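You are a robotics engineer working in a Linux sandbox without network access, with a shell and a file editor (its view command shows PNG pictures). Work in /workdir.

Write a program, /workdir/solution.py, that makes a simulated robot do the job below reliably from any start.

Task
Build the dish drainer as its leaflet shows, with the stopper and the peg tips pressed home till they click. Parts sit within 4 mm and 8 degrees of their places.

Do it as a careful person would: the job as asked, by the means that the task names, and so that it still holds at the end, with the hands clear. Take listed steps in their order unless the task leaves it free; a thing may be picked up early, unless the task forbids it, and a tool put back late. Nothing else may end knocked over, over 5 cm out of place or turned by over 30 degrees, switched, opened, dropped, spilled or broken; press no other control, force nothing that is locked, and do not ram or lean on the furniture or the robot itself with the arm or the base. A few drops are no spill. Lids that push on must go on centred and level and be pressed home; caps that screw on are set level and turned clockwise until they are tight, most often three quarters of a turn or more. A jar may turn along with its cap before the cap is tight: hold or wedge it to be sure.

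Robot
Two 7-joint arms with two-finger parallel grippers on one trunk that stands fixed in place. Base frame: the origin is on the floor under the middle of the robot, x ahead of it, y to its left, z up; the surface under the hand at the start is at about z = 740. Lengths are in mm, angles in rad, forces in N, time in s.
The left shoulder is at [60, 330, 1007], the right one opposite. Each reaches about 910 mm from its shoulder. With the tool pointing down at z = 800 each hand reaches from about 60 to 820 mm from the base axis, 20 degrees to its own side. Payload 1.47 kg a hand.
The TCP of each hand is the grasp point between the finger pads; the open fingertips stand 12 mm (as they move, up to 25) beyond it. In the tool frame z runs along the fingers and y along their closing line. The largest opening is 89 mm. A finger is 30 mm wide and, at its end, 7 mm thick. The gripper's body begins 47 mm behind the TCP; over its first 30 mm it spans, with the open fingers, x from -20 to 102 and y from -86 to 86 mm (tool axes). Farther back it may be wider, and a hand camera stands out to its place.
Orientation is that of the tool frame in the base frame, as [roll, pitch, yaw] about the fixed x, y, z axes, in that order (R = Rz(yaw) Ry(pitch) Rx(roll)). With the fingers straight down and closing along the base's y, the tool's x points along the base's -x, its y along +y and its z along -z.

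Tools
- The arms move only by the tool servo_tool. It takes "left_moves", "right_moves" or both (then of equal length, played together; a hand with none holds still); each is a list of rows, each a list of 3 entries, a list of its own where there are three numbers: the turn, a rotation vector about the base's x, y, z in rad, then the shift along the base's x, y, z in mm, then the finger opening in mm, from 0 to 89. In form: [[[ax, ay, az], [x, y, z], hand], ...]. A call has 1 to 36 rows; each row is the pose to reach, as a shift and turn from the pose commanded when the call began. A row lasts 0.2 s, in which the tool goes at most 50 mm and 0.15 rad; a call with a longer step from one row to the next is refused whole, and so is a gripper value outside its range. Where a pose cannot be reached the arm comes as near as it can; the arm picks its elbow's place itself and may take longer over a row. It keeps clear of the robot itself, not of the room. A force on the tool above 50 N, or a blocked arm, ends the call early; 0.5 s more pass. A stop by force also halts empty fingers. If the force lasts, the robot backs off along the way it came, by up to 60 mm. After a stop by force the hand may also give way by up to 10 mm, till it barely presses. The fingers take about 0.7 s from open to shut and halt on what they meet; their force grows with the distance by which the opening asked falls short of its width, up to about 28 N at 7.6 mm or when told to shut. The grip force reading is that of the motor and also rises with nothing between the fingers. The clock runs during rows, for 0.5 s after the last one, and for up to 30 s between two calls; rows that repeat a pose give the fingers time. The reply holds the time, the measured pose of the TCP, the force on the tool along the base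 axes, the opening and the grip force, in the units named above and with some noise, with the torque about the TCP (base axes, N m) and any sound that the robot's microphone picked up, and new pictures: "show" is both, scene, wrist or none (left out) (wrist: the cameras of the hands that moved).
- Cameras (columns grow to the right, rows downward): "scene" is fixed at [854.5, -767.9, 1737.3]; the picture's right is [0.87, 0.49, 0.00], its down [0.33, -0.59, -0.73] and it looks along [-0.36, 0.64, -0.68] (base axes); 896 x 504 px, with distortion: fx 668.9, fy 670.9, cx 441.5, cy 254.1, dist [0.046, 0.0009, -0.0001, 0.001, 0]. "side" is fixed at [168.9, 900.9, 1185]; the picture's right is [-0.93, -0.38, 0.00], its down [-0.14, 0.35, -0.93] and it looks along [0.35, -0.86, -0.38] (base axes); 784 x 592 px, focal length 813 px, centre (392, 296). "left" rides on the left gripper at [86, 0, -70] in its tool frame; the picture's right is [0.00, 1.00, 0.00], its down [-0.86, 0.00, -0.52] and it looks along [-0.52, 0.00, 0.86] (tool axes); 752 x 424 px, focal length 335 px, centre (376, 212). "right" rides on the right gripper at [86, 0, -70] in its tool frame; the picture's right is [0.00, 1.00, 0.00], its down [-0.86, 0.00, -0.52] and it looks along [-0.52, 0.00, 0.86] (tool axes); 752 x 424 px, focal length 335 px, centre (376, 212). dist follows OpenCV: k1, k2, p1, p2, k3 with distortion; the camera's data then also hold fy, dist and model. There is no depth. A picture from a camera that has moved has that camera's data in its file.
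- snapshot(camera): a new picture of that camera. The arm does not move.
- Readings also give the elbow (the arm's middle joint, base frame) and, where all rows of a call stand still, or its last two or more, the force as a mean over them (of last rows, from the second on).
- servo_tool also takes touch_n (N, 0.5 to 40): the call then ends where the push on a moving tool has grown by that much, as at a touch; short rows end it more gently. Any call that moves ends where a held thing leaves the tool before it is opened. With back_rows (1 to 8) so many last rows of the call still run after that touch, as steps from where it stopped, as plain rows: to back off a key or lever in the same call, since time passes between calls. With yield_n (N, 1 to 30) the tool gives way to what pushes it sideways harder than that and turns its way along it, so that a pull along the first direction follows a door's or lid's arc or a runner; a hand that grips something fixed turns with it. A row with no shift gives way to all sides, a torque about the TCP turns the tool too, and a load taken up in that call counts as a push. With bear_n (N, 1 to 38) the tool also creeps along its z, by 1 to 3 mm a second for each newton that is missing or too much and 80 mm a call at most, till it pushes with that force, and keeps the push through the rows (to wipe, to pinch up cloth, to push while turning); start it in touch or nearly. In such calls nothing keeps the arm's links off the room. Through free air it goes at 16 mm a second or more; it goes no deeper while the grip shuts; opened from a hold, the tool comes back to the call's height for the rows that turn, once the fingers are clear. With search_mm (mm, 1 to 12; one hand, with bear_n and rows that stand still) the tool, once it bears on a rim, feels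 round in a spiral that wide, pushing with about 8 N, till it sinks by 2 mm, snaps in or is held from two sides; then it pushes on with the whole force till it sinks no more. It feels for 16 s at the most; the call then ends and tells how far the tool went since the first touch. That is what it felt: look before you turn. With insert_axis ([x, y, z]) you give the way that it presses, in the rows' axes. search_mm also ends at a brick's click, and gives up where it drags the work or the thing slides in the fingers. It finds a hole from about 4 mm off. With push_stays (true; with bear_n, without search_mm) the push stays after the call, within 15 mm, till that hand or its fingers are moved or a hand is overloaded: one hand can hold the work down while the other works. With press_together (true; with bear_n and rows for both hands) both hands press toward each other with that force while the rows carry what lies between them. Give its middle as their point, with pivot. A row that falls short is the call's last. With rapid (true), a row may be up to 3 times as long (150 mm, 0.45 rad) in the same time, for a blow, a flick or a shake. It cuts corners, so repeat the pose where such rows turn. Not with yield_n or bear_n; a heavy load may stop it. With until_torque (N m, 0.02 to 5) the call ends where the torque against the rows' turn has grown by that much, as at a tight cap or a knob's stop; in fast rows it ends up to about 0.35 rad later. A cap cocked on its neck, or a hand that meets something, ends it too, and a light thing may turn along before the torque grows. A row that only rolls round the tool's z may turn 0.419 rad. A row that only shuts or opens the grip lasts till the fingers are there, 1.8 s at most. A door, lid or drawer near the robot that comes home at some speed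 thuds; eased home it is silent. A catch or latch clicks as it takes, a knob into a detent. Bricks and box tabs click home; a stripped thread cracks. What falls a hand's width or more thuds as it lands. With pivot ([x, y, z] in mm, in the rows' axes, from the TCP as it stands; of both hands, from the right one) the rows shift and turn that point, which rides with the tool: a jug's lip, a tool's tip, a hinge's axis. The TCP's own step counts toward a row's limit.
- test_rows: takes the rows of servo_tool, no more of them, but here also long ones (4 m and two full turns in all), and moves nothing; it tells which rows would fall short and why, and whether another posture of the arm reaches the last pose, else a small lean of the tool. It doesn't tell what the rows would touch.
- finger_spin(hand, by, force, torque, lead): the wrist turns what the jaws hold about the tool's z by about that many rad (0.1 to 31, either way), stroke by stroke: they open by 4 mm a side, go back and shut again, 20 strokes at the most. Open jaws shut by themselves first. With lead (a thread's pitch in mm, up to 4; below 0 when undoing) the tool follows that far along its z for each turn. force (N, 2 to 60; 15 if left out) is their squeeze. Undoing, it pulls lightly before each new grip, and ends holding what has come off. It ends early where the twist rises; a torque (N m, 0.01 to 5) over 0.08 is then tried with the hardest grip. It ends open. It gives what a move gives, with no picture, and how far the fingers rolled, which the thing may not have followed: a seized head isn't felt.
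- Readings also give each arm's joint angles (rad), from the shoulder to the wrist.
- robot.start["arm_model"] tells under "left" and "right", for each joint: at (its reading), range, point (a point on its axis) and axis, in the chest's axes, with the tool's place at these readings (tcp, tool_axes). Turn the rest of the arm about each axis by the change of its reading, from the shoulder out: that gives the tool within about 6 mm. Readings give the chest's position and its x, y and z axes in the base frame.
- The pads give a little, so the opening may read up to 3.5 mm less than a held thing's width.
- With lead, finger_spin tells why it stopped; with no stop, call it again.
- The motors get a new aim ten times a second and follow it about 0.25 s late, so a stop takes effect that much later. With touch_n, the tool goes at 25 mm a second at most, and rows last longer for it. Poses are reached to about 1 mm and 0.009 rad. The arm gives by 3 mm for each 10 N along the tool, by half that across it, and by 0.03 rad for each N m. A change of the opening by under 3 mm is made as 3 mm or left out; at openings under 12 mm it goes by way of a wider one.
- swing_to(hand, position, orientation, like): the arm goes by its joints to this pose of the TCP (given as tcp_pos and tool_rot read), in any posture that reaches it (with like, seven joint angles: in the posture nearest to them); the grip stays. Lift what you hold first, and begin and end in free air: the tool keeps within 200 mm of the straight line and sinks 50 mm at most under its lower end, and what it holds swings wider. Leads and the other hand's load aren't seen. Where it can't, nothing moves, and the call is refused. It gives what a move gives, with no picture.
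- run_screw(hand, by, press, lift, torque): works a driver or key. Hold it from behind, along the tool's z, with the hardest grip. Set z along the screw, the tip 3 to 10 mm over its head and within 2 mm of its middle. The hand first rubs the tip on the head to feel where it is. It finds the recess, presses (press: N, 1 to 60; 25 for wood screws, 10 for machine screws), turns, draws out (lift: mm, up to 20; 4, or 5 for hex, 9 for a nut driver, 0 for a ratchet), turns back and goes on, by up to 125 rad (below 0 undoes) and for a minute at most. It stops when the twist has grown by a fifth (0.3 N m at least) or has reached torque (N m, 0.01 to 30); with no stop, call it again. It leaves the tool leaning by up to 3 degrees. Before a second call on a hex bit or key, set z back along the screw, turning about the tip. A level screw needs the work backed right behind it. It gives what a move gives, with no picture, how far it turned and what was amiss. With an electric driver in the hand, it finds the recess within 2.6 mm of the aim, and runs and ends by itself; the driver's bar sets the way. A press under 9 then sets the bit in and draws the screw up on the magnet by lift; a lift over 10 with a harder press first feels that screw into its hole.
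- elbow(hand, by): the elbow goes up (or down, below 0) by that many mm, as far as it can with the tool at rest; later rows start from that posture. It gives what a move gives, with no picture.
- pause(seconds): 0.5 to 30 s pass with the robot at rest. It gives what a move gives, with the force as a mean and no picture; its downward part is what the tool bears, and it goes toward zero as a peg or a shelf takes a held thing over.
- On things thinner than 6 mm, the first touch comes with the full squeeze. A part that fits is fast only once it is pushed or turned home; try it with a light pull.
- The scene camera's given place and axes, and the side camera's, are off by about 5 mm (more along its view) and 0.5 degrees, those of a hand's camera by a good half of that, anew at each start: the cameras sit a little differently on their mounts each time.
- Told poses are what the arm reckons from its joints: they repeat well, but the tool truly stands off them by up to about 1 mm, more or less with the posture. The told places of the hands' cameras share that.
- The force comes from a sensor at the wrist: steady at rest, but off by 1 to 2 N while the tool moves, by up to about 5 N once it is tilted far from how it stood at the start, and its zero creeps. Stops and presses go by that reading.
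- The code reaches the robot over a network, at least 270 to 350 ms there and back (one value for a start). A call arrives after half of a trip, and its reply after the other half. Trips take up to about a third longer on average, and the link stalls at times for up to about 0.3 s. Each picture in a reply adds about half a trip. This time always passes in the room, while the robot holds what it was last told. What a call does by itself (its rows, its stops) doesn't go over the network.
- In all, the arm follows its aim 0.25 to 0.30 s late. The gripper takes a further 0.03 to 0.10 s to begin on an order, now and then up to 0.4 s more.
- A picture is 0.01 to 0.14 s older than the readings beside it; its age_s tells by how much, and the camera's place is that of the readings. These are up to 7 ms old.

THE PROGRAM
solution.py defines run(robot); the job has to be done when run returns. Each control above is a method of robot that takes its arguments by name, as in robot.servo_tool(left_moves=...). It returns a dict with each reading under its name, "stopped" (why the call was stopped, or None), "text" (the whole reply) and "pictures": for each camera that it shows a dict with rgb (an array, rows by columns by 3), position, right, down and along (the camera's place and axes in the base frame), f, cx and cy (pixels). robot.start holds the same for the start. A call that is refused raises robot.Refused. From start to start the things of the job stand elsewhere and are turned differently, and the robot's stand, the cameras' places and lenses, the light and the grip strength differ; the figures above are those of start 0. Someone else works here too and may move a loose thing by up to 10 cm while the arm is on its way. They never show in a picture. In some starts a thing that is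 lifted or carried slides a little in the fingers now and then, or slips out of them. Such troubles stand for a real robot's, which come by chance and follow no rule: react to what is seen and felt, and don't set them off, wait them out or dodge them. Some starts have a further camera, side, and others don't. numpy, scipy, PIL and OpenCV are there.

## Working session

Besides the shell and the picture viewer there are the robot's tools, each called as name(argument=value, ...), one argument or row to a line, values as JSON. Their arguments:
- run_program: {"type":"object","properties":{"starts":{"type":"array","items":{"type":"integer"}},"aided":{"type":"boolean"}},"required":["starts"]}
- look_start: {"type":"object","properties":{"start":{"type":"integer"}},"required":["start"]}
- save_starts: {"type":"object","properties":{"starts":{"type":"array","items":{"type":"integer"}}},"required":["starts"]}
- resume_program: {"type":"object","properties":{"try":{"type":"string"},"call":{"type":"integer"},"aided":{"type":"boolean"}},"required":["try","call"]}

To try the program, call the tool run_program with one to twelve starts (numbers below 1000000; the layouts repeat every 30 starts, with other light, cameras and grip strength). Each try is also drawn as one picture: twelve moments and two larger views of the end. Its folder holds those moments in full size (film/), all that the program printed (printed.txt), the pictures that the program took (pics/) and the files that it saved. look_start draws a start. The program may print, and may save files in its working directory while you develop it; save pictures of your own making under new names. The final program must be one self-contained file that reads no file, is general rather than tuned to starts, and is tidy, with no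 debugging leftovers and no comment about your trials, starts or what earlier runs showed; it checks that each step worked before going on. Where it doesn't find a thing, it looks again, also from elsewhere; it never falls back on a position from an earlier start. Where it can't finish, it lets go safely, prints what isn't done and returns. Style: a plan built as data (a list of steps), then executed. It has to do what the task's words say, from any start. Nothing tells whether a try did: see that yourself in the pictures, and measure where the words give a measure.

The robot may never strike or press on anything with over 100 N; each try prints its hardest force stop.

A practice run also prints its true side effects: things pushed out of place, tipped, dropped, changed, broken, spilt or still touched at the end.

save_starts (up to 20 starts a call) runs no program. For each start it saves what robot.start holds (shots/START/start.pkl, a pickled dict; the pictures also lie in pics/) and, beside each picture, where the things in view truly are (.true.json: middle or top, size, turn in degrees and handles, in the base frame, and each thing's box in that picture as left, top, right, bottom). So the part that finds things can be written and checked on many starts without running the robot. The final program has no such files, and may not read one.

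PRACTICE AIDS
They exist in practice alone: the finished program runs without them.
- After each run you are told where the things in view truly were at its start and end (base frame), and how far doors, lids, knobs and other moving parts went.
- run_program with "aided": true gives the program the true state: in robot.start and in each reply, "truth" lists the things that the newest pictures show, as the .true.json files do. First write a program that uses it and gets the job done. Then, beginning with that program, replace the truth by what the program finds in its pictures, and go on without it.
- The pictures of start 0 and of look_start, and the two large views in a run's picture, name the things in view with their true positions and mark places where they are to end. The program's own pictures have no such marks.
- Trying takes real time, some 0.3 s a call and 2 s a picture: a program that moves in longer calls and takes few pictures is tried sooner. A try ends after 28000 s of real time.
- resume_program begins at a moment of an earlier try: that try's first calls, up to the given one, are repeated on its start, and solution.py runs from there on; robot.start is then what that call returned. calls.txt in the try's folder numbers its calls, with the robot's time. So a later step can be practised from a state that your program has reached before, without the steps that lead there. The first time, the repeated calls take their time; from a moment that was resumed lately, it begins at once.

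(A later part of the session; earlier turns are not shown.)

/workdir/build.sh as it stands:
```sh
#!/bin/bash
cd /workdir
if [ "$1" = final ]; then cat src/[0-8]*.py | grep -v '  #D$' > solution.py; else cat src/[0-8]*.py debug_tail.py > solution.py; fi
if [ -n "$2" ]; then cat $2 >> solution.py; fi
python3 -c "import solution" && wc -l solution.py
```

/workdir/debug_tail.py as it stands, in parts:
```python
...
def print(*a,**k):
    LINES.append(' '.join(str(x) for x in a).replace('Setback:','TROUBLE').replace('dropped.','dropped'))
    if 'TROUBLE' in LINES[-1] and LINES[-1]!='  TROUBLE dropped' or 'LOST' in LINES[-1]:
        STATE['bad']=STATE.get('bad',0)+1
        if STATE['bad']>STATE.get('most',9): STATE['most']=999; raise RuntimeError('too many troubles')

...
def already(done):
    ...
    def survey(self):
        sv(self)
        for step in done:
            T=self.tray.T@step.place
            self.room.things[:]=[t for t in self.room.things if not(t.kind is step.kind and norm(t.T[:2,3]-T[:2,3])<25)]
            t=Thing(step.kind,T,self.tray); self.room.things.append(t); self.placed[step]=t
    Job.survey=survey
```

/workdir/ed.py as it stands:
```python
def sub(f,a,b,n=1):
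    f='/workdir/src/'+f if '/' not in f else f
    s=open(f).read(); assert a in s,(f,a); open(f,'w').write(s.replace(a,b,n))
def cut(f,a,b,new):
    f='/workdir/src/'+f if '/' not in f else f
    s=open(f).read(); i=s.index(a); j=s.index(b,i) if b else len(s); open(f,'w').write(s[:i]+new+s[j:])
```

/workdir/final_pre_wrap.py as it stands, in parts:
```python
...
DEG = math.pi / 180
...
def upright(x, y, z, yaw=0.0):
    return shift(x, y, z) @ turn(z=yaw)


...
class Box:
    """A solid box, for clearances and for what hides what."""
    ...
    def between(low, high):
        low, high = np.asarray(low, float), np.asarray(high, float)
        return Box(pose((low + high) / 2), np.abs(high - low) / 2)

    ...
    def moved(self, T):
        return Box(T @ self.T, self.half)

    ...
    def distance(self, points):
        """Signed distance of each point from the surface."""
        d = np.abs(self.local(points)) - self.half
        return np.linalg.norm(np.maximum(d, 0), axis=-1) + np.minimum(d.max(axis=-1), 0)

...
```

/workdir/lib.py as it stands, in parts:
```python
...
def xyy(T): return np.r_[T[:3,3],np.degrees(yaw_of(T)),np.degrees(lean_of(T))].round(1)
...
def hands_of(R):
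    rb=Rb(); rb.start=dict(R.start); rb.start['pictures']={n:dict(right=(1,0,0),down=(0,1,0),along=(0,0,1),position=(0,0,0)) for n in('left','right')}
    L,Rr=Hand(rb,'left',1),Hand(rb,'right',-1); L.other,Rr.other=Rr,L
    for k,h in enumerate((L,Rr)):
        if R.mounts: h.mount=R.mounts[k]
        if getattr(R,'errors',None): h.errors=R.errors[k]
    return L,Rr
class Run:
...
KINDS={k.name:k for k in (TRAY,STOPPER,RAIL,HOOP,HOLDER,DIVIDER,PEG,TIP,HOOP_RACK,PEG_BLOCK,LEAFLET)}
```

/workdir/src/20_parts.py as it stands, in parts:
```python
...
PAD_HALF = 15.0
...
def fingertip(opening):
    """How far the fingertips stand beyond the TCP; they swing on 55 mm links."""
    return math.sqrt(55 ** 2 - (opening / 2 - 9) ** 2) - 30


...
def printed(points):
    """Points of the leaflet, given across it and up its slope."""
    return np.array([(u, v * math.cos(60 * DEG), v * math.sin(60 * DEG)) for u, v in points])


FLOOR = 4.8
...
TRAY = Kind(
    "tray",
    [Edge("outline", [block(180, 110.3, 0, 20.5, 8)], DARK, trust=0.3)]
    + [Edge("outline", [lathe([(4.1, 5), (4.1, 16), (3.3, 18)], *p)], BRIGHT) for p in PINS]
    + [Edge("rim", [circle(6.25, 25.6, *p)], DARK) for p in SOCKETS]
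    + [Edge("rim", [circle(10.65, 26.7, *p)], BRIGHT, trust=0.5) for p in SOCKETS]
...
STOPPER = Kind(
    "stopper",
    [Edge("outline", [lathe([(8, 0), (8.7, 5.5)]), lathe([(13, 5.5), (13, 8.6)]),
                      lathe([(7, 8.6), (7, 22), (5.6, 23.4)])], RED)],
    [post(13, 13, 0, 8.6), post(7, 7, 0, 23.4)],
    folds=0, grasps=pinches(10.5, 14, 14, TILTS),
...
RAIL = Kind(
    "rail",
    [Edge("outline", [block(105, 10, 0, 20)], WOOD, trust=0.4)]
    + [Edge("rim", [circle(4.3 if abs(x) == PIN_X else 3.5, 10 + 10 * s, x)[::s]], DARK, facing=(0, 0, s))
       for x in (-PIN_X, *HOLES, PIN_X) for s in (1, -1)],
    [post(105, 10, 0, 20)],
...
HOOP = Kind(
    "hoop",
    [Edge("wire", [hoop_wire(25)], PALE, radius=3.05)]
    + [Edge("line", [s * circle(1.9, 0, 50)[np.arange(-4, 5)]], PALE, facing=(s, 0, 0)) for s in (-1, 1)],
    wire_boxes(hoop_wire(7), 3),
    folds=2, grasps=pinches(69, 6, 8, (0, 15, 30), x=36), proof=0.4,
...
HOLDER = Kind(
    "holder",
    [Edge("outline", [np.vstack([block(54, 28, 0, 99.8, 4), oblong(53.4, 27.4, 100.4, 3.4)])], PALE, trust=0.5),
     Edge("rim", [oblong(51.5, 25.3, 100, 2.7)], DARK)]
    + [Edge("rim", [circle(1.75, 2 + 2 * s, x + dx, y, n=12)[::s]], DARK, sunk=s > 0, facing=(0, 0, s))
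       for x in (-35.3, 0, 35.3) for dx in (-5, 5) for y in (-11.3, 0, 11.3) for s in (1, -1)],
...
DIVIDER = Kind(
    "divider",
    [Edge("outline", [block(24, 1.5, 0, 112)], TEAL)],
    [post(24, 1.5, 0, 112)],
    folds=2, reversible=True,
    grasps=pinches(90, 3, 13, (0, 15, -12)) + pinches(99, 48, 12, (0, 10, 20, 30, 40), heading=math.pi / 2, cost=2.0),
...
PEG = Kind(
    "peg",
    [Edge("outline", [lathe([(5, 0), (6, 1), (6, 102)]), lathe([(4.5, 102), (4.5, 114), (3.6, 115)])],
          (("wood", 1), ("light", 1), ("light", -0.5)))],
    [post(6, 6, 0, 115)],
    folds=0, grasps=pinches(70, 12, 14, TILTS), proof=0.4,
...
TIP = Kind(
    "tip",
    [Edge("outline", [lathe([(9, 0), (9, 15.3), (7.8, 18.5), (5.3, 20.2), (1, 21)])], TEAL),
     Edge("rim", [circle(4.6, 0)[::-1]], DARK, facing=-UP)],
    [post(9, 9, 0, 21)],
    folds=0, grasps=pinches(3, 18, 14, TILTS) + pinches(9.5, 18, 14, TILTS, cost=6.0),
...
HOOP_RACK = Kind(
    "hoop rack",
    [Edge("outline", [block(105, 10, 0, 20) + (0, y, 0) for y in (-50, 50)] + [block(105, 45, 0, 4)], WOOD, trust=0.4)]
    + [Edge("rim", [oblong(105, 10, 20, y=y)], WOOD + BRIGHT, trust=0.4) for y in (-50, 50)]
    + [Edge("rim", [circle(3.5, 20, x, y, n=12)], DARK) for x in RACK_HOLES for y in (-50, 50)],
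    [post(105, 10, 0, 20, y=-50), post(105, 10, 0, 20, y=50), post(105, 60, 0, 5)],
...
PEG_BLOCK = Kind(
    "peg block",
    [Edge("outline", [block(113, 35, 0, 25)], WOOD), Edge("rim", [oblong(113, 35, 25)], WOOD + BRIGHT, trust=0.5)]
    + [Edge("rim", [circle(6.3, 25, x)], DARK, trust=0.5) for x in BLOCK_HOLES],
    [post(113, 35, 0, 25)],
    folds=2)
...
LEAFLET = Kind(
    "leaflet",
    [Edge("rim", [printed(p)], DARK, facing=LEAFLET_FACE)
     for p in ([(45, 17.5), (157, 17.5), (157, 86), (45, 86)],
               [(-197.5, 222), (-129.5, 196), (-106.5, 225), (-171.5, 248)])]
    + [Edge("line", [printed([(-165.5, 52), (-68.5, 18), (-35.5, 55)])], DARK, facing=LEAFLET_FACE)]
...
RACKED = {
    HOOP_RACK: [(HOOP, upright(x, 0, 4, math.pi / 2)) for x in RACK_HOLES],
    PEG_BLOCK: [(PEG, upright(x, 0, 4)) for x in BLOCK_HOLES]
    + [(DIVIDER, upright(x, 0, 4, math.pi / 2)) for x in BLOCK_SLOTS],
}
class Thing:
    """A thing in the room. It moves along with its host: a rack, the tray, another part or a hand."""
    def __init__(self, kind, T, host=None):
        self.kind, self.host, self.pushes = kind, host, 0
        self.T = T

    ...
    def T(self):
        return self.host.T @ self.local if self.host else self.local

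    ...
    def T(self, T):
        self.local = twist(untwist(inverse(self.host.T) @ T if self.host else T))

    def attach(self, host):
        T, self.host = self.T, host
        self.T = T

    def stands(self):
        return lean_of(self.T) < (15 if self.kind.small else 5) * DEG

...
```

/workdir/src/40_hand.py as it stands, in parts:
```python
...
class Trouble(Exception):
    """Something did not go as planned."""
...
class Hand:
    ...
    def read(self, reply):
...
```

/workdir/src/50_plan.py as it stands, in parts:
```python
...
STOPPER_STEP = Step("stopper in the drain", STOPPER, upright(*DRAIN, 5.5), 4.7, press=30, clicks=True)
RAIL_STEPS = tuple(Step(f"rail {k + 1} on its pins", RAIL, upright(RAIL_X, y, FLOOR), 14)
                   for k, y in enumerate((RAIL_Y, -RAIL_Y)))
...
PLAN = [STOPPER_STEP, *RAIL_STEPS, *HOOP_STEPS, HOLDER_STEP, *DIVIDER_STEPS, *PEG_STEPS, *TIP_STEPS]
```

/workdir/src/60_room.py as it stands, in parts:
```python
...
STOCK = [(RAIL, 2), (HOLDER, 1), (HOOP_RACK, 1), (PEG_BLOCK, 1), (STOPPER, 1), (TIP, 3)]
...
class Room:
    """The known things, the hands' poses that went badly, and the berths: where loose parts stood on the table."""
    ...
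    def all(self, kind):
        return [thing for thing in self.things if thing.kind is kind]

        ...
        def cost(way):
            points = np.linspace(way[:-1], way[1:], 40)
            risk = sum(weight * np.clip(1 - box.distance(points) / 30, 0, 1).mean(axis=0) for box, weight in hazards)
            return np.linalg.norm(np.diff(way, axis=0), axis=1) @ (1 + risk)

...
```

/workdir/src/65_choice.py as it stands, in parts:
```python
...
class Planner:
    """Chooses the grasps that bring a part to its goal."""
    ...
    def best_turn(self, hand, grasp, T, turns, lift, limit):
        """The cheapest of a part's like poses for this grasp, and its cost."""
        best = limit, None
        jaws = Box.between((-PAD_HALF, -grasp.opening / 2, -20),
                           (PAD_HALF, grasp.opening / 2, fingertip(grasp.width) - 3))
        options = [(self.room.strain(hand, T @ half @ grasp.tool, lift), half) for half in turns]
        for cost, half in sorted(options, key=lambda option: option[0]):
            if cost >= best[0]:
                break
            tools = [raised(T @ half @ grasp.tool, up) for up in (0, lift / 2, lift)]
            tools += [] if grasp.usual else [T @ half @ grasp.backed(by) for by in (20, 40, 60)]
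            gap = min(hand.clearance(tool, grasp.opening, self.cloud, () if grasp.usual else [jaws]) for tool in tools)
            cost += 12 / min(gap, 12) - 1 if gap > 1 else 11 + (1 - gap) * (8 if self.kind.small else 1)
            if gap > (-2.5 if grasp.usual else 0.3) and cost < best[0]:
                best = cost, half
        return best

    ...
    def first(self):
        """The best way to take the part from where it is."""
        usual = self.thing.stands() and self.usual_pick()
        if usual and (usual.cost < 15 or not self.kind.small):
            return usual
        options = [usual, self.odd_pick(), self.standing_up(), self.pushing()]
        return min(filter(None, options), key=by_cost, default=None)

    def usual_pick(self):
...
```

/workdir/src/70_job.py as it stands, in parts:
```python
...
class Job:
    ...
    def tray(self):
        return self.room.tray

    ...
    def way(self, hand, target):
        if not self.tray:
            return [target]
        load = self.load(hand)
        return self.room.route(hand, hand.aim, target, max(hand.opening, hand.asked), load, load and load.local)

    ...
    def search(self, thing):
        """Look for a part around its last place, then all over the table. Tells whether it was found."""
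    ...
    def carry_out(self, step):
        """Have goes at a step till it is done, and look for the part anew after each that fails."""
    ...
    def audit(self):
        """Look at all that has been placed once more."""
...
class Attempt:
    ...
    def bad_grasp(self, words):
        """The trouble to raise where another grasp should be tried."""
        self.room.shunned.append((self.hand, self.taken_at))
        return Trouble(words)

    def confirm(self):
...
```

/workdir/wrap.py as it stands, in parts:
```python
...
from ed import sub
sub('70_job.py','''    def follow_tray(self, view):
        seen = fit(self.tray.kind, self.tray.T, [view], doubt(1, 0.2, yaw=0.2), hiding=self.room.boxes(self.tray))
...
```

```bash
cd /workdir && cat > e.py <<'EOF'
from ed import *
sub('65_choice.py', '''        """The cheapest of a part's like poses for this grasp, and its cost."""
        best = limit, None
        jaws = Box.between((-PAD_HALF, -grasp.opening / 2, -20),
                           (PAD_HALF, grasp.opening / 2, fingertip(grasp.width) - 3))
''', '''        """The cheapest of a part's like poses for this grasp, and its cost.

        Nothing but the part may come between the jaws, except for what it is seated on.
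        """
        best, side = (limit, None), grasp.opening / 2
        jaws = [Box.between((-PAD_HALF, -side, -20), (PAD_HALF, side, fingertip(grasp.width) - 3))]
        seated = grasp.usual and (T is self.goal or self.thing.host)
''')
sub('65_choice.py', '''() if grasp.usual else [jaws])''', '''() if seated else jaws)''')
sub('65_choice.py', '''        """The best way to take the part from where it is."""
        usual = self.thing.stands() and self.usual_pick()
        if usual and (usual.cost < 15 or not self.kind.small):
            return usual
''', '''        """The best way to take the part from where it is. The usual one counts for less once it keeps missing."""
        usual, mistrust = self.thing.stands() and self.usual_pick(), 12 * max(0, self.thing.misses - 2)
        if usual and not mistrust and (usual.cost < 15 or not self.kind.small):
            return usual
        usual = usual and replace(usual, cost=usual.cost + mistrust)
''')
sub('20_parts.py', '''self.kind, self.host, self.pushes = kind, host, 0''', '''self.kind, self.host, self.pushes, self.misses = kind, host, 0, 0''')
sub('70_job.py', '''        self.room.shunned.append((self.hand, self.taken_at))
        return Trouble(words)''', '''        self.room.shunned.append((self.hand, self.taken_at))
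        self.thing.misses += self.grasp.usual
        return Trouble(words)''')
EOF
python3 e.py && cat > t47.py <<'EOF'
from lib import *
R=Run('050_start88'); hands=hands_of(R)
def world(tx=452,ty=115):
    room=Room(); tray=Thing(TRAY,upright(tx,ty,740,-90*DEG)); room.tray=tray; room.things=[tray,Thing(HOOP_RACK,upright(437,398,740,0)),Thing(HOLDER,upright(477,-127,740,69*DEG)),Thing(PEG_BLOCK,upright(452,-225,740,0)),Thing(LEAFLET,upright(tx+170,ty,740,-90*DEG))]
    room.things+=[Thing(STOPPER,STOPPER_STEP.place,tray),Thing(RAIL,RAIL_STEPS[0].place,tray)]
    room.things[-2].local=STOPPER_STEP.place; room.things[-1].local=RAIL_STEPS[0].place
    room.berths=[np.array(b,float) for b in ((255,272,740),(298,39,740),(234,-70,740),(354,-290,740),(477,-127,740))]
    return room
def show(h):
    if not h: return 'NONE'
    g=h.grasp
    return '%s %s cost %.1f tool %s open %.0f'%(h.hand.name,'usual' if g.usual else 'push %s'%h.way.round() if h.way is not None else 'odd',h.cost,xyy(g.tool),g.opening)+(' pass' if h.place is None and h.way is None else '')
if __name__=='__main__':
  for y in (-95,-94,-92,-89,-86,-83,-80,-75):
    for dz in (0,-0.5,-1,.5):
        room=world(); x=-5 if y<-92 else -60
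        t=Thing(RAIL,room.tray.T@upright(x,y,FLOOR+dz)); room.things.append(t)
        t0=time.time(); h=Planner(room,hands,t,room.tray.T@RAIL_STEPS[1].place,14).first()
        print(y,dz,show(h),round(time.time()-t0,1))
EOF
python3 t47.py
```

```text
-95 0 left odd cost 14.4 tool [  0.   0.  42.   0. 180.] open 33 8.7
-95 -0.5 left odd cost 15.4 tool [  0.   0.  42.   0. 180.] open 33 8.7
-95 -1 left odd cost 16.2 tool [  0.   0.  42.   0. 180.] open 33 8.6
-95 0.5 left odd cost 13.5 tool [  0.   0.  42.   0. 180.] open 33 8.4
-94 0 left odd cost 16.9 tool [  0.   0.  42.   0. 180.] open 33 8.7
-94 -0.5 left odd cost 20.4 tool [  0.   0.  42.   0. 180.] open 33 8.6
-94 -1 left odd cost 20.8 tool [  0.   0.  42.   0. 180.] open 33 8.9
-94 0.5 left odd cost 14.8 tool [  0.   0.  42.   0. 180.] open 33 8.4
-92 0 left odd cost 18.3 tool [ 30.   0.  42.   0. 180.] open 33 8.6
-92 -0.5 left odd cost 21.3 tool [ 30.   0.  42.   0. 180.] open 33 8.6
-92 -1 left push [-13. -13.   0.] cost 21.4 tool [-32.   32.   29.2  45.  180. ] open 6 8.4
-92 0.5 left odd cost 15.7 tool [ 30.   0.  42.   0. 180.] open 33 7.4
-89 0 left odd cost 18.3 tool [ 30.   0.  42.   0. 180.] open 33 7.5
-89 -0.5 left odd cost 21.3 tool [ 30.   0.  42.   0. 180.] open 33 8.5
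-89 -1 left odd cost 21.8 tool [ 30.   0.  42.   0. 180.] open 33 7.7
-89 0.5 left odd cost 15.7 tool [ 30.   0.  42.   0. 180.] open 33 8.1
-86 0 left usual cost 17.6 tool [  0.   0.  29.   0. 180.] open 34 0.4
-86 -0.5 left usual cost 17.6 tool [  0.   0.  29.   0. 180.] open 34 0.5
-86 -1 left usual cost 17.6 tool [  0.   0.  29.   0. 180.] open 34 0.4
-86 0.5 left usual cost 17.6 tool [  0.   0.  29.   0. 180.] open 34 0.4
-83 0 left odd cost 18.0 tool [  0.   0.  42.   0. 180.] open 33 9.6
-83 -0.5 left odd cost 18.1 tool [  0.   0.  37.   0. 180.] open 27 9.3
-83 -1 left odd cost 18.2 tool [  0.   0.  37.   0. 180.] open 27 8.9
-83 0.5 right usual cost 22.9 tool [ 24.2   0.   33.1   0.  150. ] open 34 0.4
-80 0 left usual cost 17.3 tool [  0.   0.  29.   0. 180.] open 34 0.5
-80 -0.5 left usual cost 17.3 tool [  0.   0.  29.   0. 180.] open 34 0.5
-80 -1 left usual cost 17.3 tool [  0.   0.  29.   0. 180.] open 34 0.5
-80 0.5 left usual cost 17.3 tool [  0.   0.  29.   0. 180.] open 34 0.5
-75 0 left usual cost 15.2 tool [  0.   0.  29.   0. 180.] open 34 0.4
-75 -0.5 left usual cost 15.2 tool [  0.   0.  29.   0. 180.] open 34 0.5
-75 -1 left usual cost 15.2 tool [  0.   0.  29.   0. 180.] open 34 0.5
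-75 0.5 left usual cost 15.2 tool [  0.   0.  29.   0. 180.] open 34 0.5
```

```bash
cd /workdir && cat > e.py <<'EOF'
from ed import *
sub('65_choice.py', '''        Nothing but the part may come between the jaws, except for what it is seated on.
        """
        best, side = (limit, None), grasp.opening / 2
        jaws = [Box.between((-PAD_HALF, -side, -20), (PAD_HALF, side, fingertip(grasp.width) - 3))]
''', '''        The jaws must sweep nothing but the part, and what it is seated on.
        """
        best, side = (limit, None), grasp.opening / 2 + 6
        jaws = Box.between((-PAD_HALF, -side, -20), (PAD_HALF, side, fingertip(grasp.width) - 3))
''')
sub('65_choice.py', '''() if seated else jaws)''', '''() if grasp.usual else [jaws])''')
sub('65_choice.py', '''            if gap > (-2.5 if grasp.usual else 0.3) and cost < best[0]:
''', '''            if (gap > (-2.5 if grasp.usual else 0.3) and cost < best[0]
                    and (seated or jaws.moved(tools[0]).distance(self.cloud).min() > 0)):
''')
EOF
python3 e.py && sed -i 's/for dz in (0,-0.5,-1,.5)/for dz in (0,-0.7)/' t47.py && cat > t48.py <<'EOF'
import sys,glob,pickle
from lib import *
ns={}
for f in sorted(glob.glob('/workdir/src_bak_050/[0-8]*.py')):
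    if '65_' in f: src=open(f).read()
g=dict(globals()); exec(src,g); Old=g['Planner']
for d in sorted(glob.glob('runs/04[6-9]_*')+glob.glob('runs/050_*'))[int(sys.argv[1])::int(sys.argv[2])]:
    R=Run(d)
    if not R.things or len(R.things)<20: print(d,'skip'); continue
    hands=hands_of(R); room=Room(); host=None
    for name,T in R.things:
        k=KINDS[name]; t=Thing(k,T)
        if k in RACKED: host=t
        if k in (HOOP,PEG,DIVIDER): t.attach(host)
        if k is TRAY: room.tray=t
        room.things.append(t)
        if k.grasps and not t.host: room.berths.append(T[:3,3])
    placed=[]; out=[]
    for step in PLAN:
        for t in sorted((t for t in room.all(step.kind) if t not in placed),key=lambda t:t.T[0,3]):
            goal=room.tray.T@step.place
            a=Old(room,hands,t,goal,step.entry).first(); b=Planner(room,hands,t,goal,step.entry).first()
            if (a is None)!=(b is None) or a and abs(a.cost-b.cost)>1e-6: out.append('%s %s->%s'%(step.words[:7],a and round(a.cost,1),b and (round(b.cost,1),b.grasp.usual)))
            if b and b.cost<28: break
        t.attach(room.tray); t.T=goal; placed.append(t)
    print(d[5:],out,flush=True)
EOF
nproc; (python3 t47.py > o_t47.txt &) ; for k in 0 1 2; do OMP_NUM_THREADS=1 python3 t48.py $k 3 > o_t48_$k.txt 2>&1 & done; wait; sleep 20; cat o_t47.txt o_t48_*.txt
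```

```text
2
046_start60 []
046_start63 []
047_start66 []
047_start69 []
048_start72 []
048_start75 []
049_start78 []
049_start81 []
050_start113 []
050_start86 []
046_start61 []
046_start64 []
047_start67 []
047_start70 []
048_start73 []
048_start76 []
049_start79 []
049_start82 []
050_start84 []
050_start87 []
046_start62 []
046_start65 []
047_start68 []
047_start71 []
048_start74 []
048_start77 []
049_start80 []
runs/049_start83 skip
050_start85 []
050_start88 []
```

```bash
cd /workdir && cat o_t47.txt; cat > exp11.py <<'EOF'
STOCK[:]=[(HOLDER,1),(HOOP_RACK,1),(PEG_BLOCK,1),(TIP,3)]; STATE['most']=7
already(PLAN[:2]); PLAN[:]=PLAN[:4]
EOF
./build.sh debug exp11.py
```

```text
2387 solution.py
```

resume_program(
  try="053_start97",
  call=243,
)

```text
start 97: the program ran to its end; ended at 1721 s after 523 calls; force stops 0; side effects: none; picture: runs/054_start97/film.png
truly, at the start (base frame, mm): bamboo rail middle [255.0, 272.0, 750.0], turned -82.0 degrees; bamboo rail middle [298.0, 39.0, 750.0], turned -82.0 degrees; plate hoop middle [347.0, 400.0, 794.0], turned -1.0 degrees; plate hoop middle [383.0, 399.0, 794.0], turned -1.0 degrees; plate hoop middle [419.0, 398.0, 794.0], turned -1.0 degrees; plate hoop middle [455.0, 397.0, 794.0], turned -1.0 degrees; plate hoop middle [491.0, 397.0, 794.0], turned -1.0 degrees; plate hoop middle [527.0, 396.0, 794.0], turned -1.0 degrees; glass peg middle [452.0, -225.0, 801.0], turned 90.0 degrees; glass peg middle [407.0, -225.0, 801.0], turned 90.0 degrees; glass peg middle [362.0, -225.0, 801.0], turned 90.0 degrees; cream cutlery holder middle [477.0, -127.0, 790.0], turned 69.0 degrees; divider middle [496.0, -225.0, 800.0], turned -90.0 degrees; divider middle [541.0, -225.0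, 800.0], turned -90.0 degrees; peg tip middle [234.0, -70.0, 750.0], turned -70.0 degrees; peg tip middle [354.0, -290.0, 750.0], turned -131.0 degrees
truly, at the end (base frame, mm): bamboo rail middle [500.0, 175.0, 755.0], turned -90.0 degrees; bamboo rail middle [401.0, 174.0, 755.0], turned -90.0 degrees; plate hoop middle [450.0, 244.0, 795.0], turned -90.0 degrees; plate hoop middle [383.0, 399.0, 794.0], turned -2.0 degrees; plate hoop middle [419.0, 398.0, 794.0], turned -2.0 degrees; plate hoop middle [455.0, 397.0, 794.0], turned -2.0 degrees; plate hoop middle [489.0, 396.0, 794.0], turned -2.0 degrees; plate hoop middle [528.0, 395.0, 794.0], turned -2.0 degrees; glass peg middle [452.0, -225.0, 801.0], turned 90.0 degrees; glass peg middle [407.0, -225.0, 801.0], turned 90.0 degrees; glass peg middle [362.0, -225.0, 801.0], turned 90.0 degrees; cream cutlery holder middle [477.0, -127.0, 790.0], turned 69.0 degrees; divider middle [496.0, -225.0, 800.0], turned -90.0 degrees; divider middle [541.0, -225.0, 800.0], turned -90.0 degrees; peg tip middle [234.0, -70.0, 750.0], turned -70.0 degrees; peg tip middle [354.0, -290.0, 750.0], turned -131.0 degrees
 cpu 180.2 calls 520 undone [] 2 troubles
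```

```bash
cd /workdir && cat o_t47.txt; grep -v ' fit \|tier\|found \|mount' runs/054_start97/out.txt | cut -c1-170 | head -70
```

```text
-95 0 left odd cost 14.4 tool [  0.   0.  42.   0. 180.] open 33 19.7
-95 -0.7 left odd cost 15.8 tool [  0.   0.  42.   0. 180.] open 33 19.7
-94 0 left odd cost 16.9 tool [  0.   0.  42.   0. 180.] open 33 18.8
-94 -0.7 left odd cost 20.6 tool [  0.   0.  42.   0. 180.] open 33 20.3
-92 0 left odd cost 18.3 tool [ 30.   0.  42.   0. 180.] open 33 15.5
-92 -0.7 left push [-13. -13.   0.] cost 21.4 tool [-32.   32.   29.2  45.  180. ] open 6 9.0
-89 0 left odd cost 18.3 tool [ 30.   0.  42.   0. 180.] open 33 9.4
-89 -0.7 left odd cost 21.5 tool [ 30.   0.  42.   0. 180.] open 33 8.7
-86 0 left odd cost 18.2 tool [  0.   0.  42.   0. 180.] open 33 9.1
-86 -0.7 left odd cost 21.4 tool [  0.   0.  42.   0. 180.] open 33 9.4
-83 0 left odd cost 18.0 tool [  0.   0.  42.   0. 180.] open 33 10.9
-83 -0.7 left odd cost 18.1 tool [  0.   0.  37.   0. 180.] open 27 10.3
-80 0 left usual cost 17.3 tool [  0.   0.  29.   0. 180.] open 34 0.4
-80 -0.7 left usual cost 17.3 tool [  0.   0.  29.   0. 180.] open 34 0.5
-75 0 left usual cost 15.2 tool [  0.   0.  29.   0. 180.] open 34 0.5
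-75 -0.7 left usual cost 15.2 tool [  0.   0.  29.   0. 180.] open 34 0.5
rail 2 on its pins
  TROUBLE there is no rail that can be taken.
  tray [452.7 115.1 739.9 -90.1   0.1] 0.88 1753
   inspected [360.1 118.2 754.8  88.5 179.3] 0.93 712 flat 0.93
  FOUND rail [360.1 118.2 754.8 -91.5   0. ] None
rail 2 on its pins
  pick left ODD [  0.   0.  42.  -0. 180.] 18.8 -92 
  gripped 20.0 [0.  0.3 3.1]
  probe True -5.4 [-0.1  0.2 -0.2] [ 0.  -0.2]
  touch at -0.0 [-0.2  0.   0.7] [ 0.1 -0.2]
  rests [0.1 0.  0.2] [-0.1  0.  -0.2] 0.96
hoop 1 in the rails
  pick left usual [ 36.    0.   93.7   0.  180. ] 3.2 89 
  gripped 6.0 [ 0.3  0.3 -0.1]
  probe True -4.9 [ 0.1  0.  -0.4] [-0.4  0.6]
  touch at 0.5 [-0.9  0.2  0.8] [0.1 0.9]
  rests [ 0.9  0.9 -0.1] [-0.3  0.4  0.1] 0.93
  tray [452.4 115.3 740.3 -90.    0.1] 0.88 1685
  audit stopper i 0.92 113 [ 0.1 -0.   0.5  0.   0.1  0. ]
   inspected [390.8 -26.8 758.7 -90.    0.5] 0.0 0 flat 0.77
  FOUND stopper [389.8 -25.4 757.2 -90.1   0.1] tray
  audit rail 1 on 0.92 813 [-0.4  0.5  0.6  0.6 -0.  -0.2]
  audit rail 2 on 0.87 645 [-0.5 -0.2 -0.1 -0.3  0.  -0. ]
  audit hoop 1 in 0.84 432 [ 0.1  0.5 -0.4 -0.1 -0.6  0.2]
stopper in the drain
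  pick left usual [ -1.7   0.   37.7   0.  170. ] 1.7 -45 
  gripped 14.0 [2.3 0.2 2.1]
      #310 heard: pop
  TROUBLE the tray is not where it was.
  tray [451.5 107.2 740.4 -89.8   0.1] 0.83 1615
   inspected [389.1 -25.6 754.  -94.1 177.6] 0.95 200 flat 0.94
  FOUND stopper [389.  -25.5 754.1 -94.  180. ] None
stopper in the drain
  pick right PUSH [29. 57.  0.] [  33.2   13.8  -21.8 -157.5    0. ] 50.1 63 pass
  tray [451.3 107.4 740.  -89.8   0.1] 0.82 1882
   inspected [395.8 -11.  759.4  33.   29.1] 0.94 183 flat 0.79
  FOUND stopper [395.8 -11.  759.4  33.   29.1] None
stopper in the drain
  pick left ODD [ -14.6   -7.5   36.1 -152.8  150. ] 11.8 -117 
  gripped 13.2 [0.3 0.7 0.1]
  probe False -0.4 [0.9 0.1 0. ] [ 0.1 -0.3]
  afresh 0 [ 0.2 -0.   0.  -0.1 -1.3  0.1] 0.94 0.95
  probe False -3.0 [0.3 0.1 1.3] [-0. -0.]
  touch at 1.5 [0.2 0.1 1.3] [0.2 0.1]
      #496 heard: snap
  pressed to -0.2 [-6.4  7.7 29.9]                  snap
  rests [0.  0.  0.5] [ 0.1 -0.1 -0. ] 0.94
  tray [451.1 107.3 740.1 -89.9   0.1] 0.89 1647
  audit rail 1 on 0.93 815 [-0.4  0.4 -0.1  0.7  0.2 -0.2]
  audit rail 2 on 0.87 667 [-0.5 -0.4 -0.6 -0.5  0.  -0.1]
  audit hoop 1 in 0.87 425 [-0.   0.9 -0.   4.1 -0.5  0.2]
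  audit stopper i 0.95 114 [ 0.1 -0.1  0.2  0.   0.1  0. ]
The dish drainer is built.
cpu 180.2 calls 520
```

```bash
cd /workdir && diff -r src_bak_050 src; ls -la solution.py final_v3.py; tail -3 solution.py
```

```text
diff -r src_bak_050/20_parts.py src/20_parts.py
371c371
<         self.kind, self.host, self.pushes = kind, host, 0
---
>         self.kind, self.host, self.pushes, self.misses = kind, host, 0, 0
diff -r src_bak_050/30_vision.py src/30_vision.py
212,213c212,213
<         tries = np.vstack([best, best + spread * sigma * random.standard_normal((count, 6))])
<         score = -0.006 * ((tries / sigma) ** 2).sum(axis=1)
---
>         draws = np.vstack([best, best + spread * sigma * random.standard_normal((count, 6))])
>         score = -0.006 * ((draws / sigma) ** 2).sum(axis=1)
215c215
<             pixels = np.float32(uv) + (np.float32(tries) @ np.float32(J).reshape(-1, 6).T).reshape(len(tries), -1, 2)
---
>             pixels = np.float32(uv) + (np.float32(draws) @ np.float32(J).reshape(-1, 6).T).reshape(len(draws), -1, 2)
221c221
<         best = tries[score.argmax()]
---
>         best = draws[score.argmax()]
diff -r src_bak_050/40_hand.py src/40_hand.py
33c33
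<         self.heard, self.other, self.errors = "", None, np.zeros(len(ARM_DOUBT))
---
>         self.heard, self.stopped, self.other, self.errors = "", None, None, np.zeros(len(ARM_DOUBT))
141,142c141,142
<         off = untwist(inverse(end) @ self.told)
<         if reply["stopped"] or "bear_n" in options or norm(off[:3]) > 3 or norm(off[3:]) > 0.03:
---
>         self.stopped, off = reply["stopped"], untwist(inverse(end) @ self.told)
>         if self.stopped or "bear_n" in options or norm(off[:3]) > 3 or norm(off[3:]) > 0.03:
146c146
<         return not reply["stopped"]
---
>         return not self.stopped
162c162
<                     raise Trouble(f"the {self.name} hand was stopped on its way")
---
>                     raise Trouble(f"the move was {self.stopped}")
196c196
<         """At home, take the posture from which the most is in reach."""
---
>         """At home or close by, swing into the home posture, from which the most is in reach."""
diff -r src_bak_050/65_choice.py src/65_choice.py
33,36c33,39
<         """The cheapest of a part's like poses for this grasp, and its cost."""
<         best = limit, None
<         jaws = Box.between((-PAD_HALF, -grasp.opening / 2, -20),
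<                            (PAD_HALF, grasp.opening / 2, fingertip(grasp.width) - 3))
---
>         """The cheapest of a part's like poses for this grasp, and its cost.
> 
>         The jaws must sweep nothing but the part, and what it is seated on.
>         """
>         best, side = (limit, None), grasp.opening / 2 + 6
>         jaws = Box.between((-PAD_HALF, -side, -20), (PAD_HALF, side, fingertip(grasp.width) - 3))
>         seated = grasp.usual and (T is self.goal or self.thing.host)
45c48,49
<             if gap > (-2.5 if grasp.usual else 0.3) and cost < best[0]:
---
>             if (gap > (-2.5 if grasp.usual else 0.3) and cost < best[0]
>                     and (seated or jaws.moved(tools[0]).distance(self.cloud).min() > 0)):
62,64c66,68
<         """The best way to take the part from where it is."""
<         usual = self.thing.stands() and self.usual_pick()
<         if usual and (usual.cost < 15 or not self.kind.small):
---
>         """The best way to take the part from where it is. The usual one counts for less once it keeps missing."""
>         usual, mistrust = self.thing.stands() and self.usual_pick(), 12 * max(0, self.thing.misses - 2)
>         if usual and not mistrust and (usual.cost < 15 or not self.kind.small):
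65a70
>         usual = usual and replace(usual, cost=usual.cost + mistrust)
diff -r src_bak_050/70_job.py src/70_job.py
35c35,39
<                 self.sidestep(hand)
---
>                 off = hand.T[:3, 3] - hand.home[:3, 3]
>                 if norm(off) < 130 and off[2] > -10:
>                     hand.unwind()
>                 if not hand.is_at(hand.home):
>                     self.sidestep(hand)
387a392
>         self.thing.misses += self.grasp.usual
438c443
<             raise self.bad_grasp(f"the {self.kind.name} does not come free")
---
>             raise self.bad_grasp(f"the lift was {hand.stopped}")
-rw-r--r-- 1 agent agent 111558 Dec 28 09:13 final_v3.py
-rw-r--r-- 1 agent agent 119146 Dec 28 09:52 solution.py
    Job.survey=survey
STOCK[:]=[(HOLDER,1),(HOOP_RACK,1),(PEG_BLOCK,1),(TIP,3)]; STATE['most']=7
already(PLAN[:2]); PLAN[:]=PLAN[:4]
```

```bash
cd /workdir && python3 - <<'EOF'
import glob,os
order=['stopper','rail','hoop','cutlery','divider','peg','tip']
n=0
for d in sorted(glob.glob('runs/0[2-5]*')):
    f=d+'/out.txt' if os.path.exists(d+'/out.txt') else d+'/printed.txt'
    if not os.path.exists(f): continue
    L=open(f).read().split('\n'); ks=[order.index(l.split()[0]) for l in L if l and l[0]!=' ' and l.split()[0] in order]
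    n+=1
    back=[(order[a],order[b]) for a,b in zip(ks,ks[1:]) if b<a]
    if back: print(d[5:],back,'BUILT' if any('is built' in l for l in L) else 'not')
print(n)
EOF
grep -n 'def carry_out' -A 19 src/70_job.py; grep -n '^def run' -A 19 src/70_job.py
```

```text
022_start22 [('tip', 'cutlery')] not
022_start3 [('tip', 'divider')] not
026_start25 [('tip', 'stopper')] not
040_start41 [('tip', 'divider')] not
044_start39 [('tip', 'stopper')] not
053_start97 [('tip', 'rail')] not
054_start97 [('hoop', 'stopper')] BUILT
130
317:    def carry_out(self, step):
318-        """Have goes at a step till it is done, and look for the part anew after each that fails."""
319-        idle = 0
320-        for _ in range(10):
321-            if step in self.placed or idle > 2 or any(under not in self.placed for under in step.on):
322-                return
323-            print(step.words)
324-            self.model_tray()
325-            thing, handling = self.choose(step)
326-            idle = 0 if handling else idle + 1
327-            if handling:
328-                self.handle(step, thing, handling)
329-            else:
330-                print(f"  Setback: there is no {step.kind.name} that can be taken.")
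331-            if step not in self.placed:
332-                self.check_tray()
333-                if not self.search(thing) and not handling:
334-                    return
335-
336-    def audit(self):
640:def run(robot):
641-    job = Job(robot)
642-    try:
643-        job.survey()
644-        for _ in range(2):
645-            for step in PLAN:
646-                job.carry_out(step)
647-            job.audit()
648-            if len(job.placed) == len(PLAN):
649-                break
650-    except (Trouble, robot.Refused) as trouble:
651-        print(f"Stopped: {trouble}.")
652-    for hand in job.hands:
653-        with suppress(Trouble, robot.Refused):
654-            job.park(hand)
655-    undone = [step.words for step in PLAN if step not in job.placed]
656-    print(f"Not done: {'; '.join(undone)}." if undone else "The dish drainer is built.")
```

```bash
cd /workdir && cat > e.py <<'EOF'
from ed import *
sub('70_job.py', '''        """Have goes at a step till it is done, and look for the part anew after each that fails."""
        idle = 0
        for _ in range(10):
            if step in self.placed or idle > 2 or any(under not in self.placed for under in step.on):
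                return
''', '''        """Have goes at a step, and look for the part anew after each that fails. Tells whether the step is done."""
        idle = 0
        for _ in range(10):
            if step in self.placed or idle > 2:
                break
''')
sub('70_job.py', '''                if not self.search(thing) and not handling:
                    return
''', '''                if not self.search(thing) and not handling:
                    break
        return step in self.placed
''')
sub('70_job.py', '''                job.carry_out(step)
            job.audit()''', '''                if not job.carry_out(step):
                    break
            job.audit()''')
EOF
python3 e.py && sed -i 's/self.placed\[step\]=t$/self.placed[step]=t; self.pressed_home.add(step)/' debug_tail.py && ./build.sh final && awk 'length>120' solution.py | wc -l && grep -c 'NOTES\|xyy\|STATE' solution.py; tail -18 solution.py; cp solution.py final_v4.py; cp -r src src_bak_055; md5sum solution.py
```

```text
2288 solution.py
0
0
def run(robot):
    job = Job(robot)
    try:
        job.survey()
        for _ in range(2):
            for step in PLAN:
                if not job.carry_out(step):
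                    break
            job.audit()
            if len(job.placed) == len(PLAN):
                break
    except (Trouble, robot.Refused) as trouble:
        print(f"Stopped: {trouble}.")
    for hand in job.hands:
        with suppress(Trouble, robot.Refused):
            job.park(hand)
    undone = [step.words for step in PLAN if step not in job.placed]
    print(f"Not done: {'; '.join(undone)}." if undone else "The dish drainer is built.")
64288f88e7025908fcd73b331e79c37d  solution.py
```

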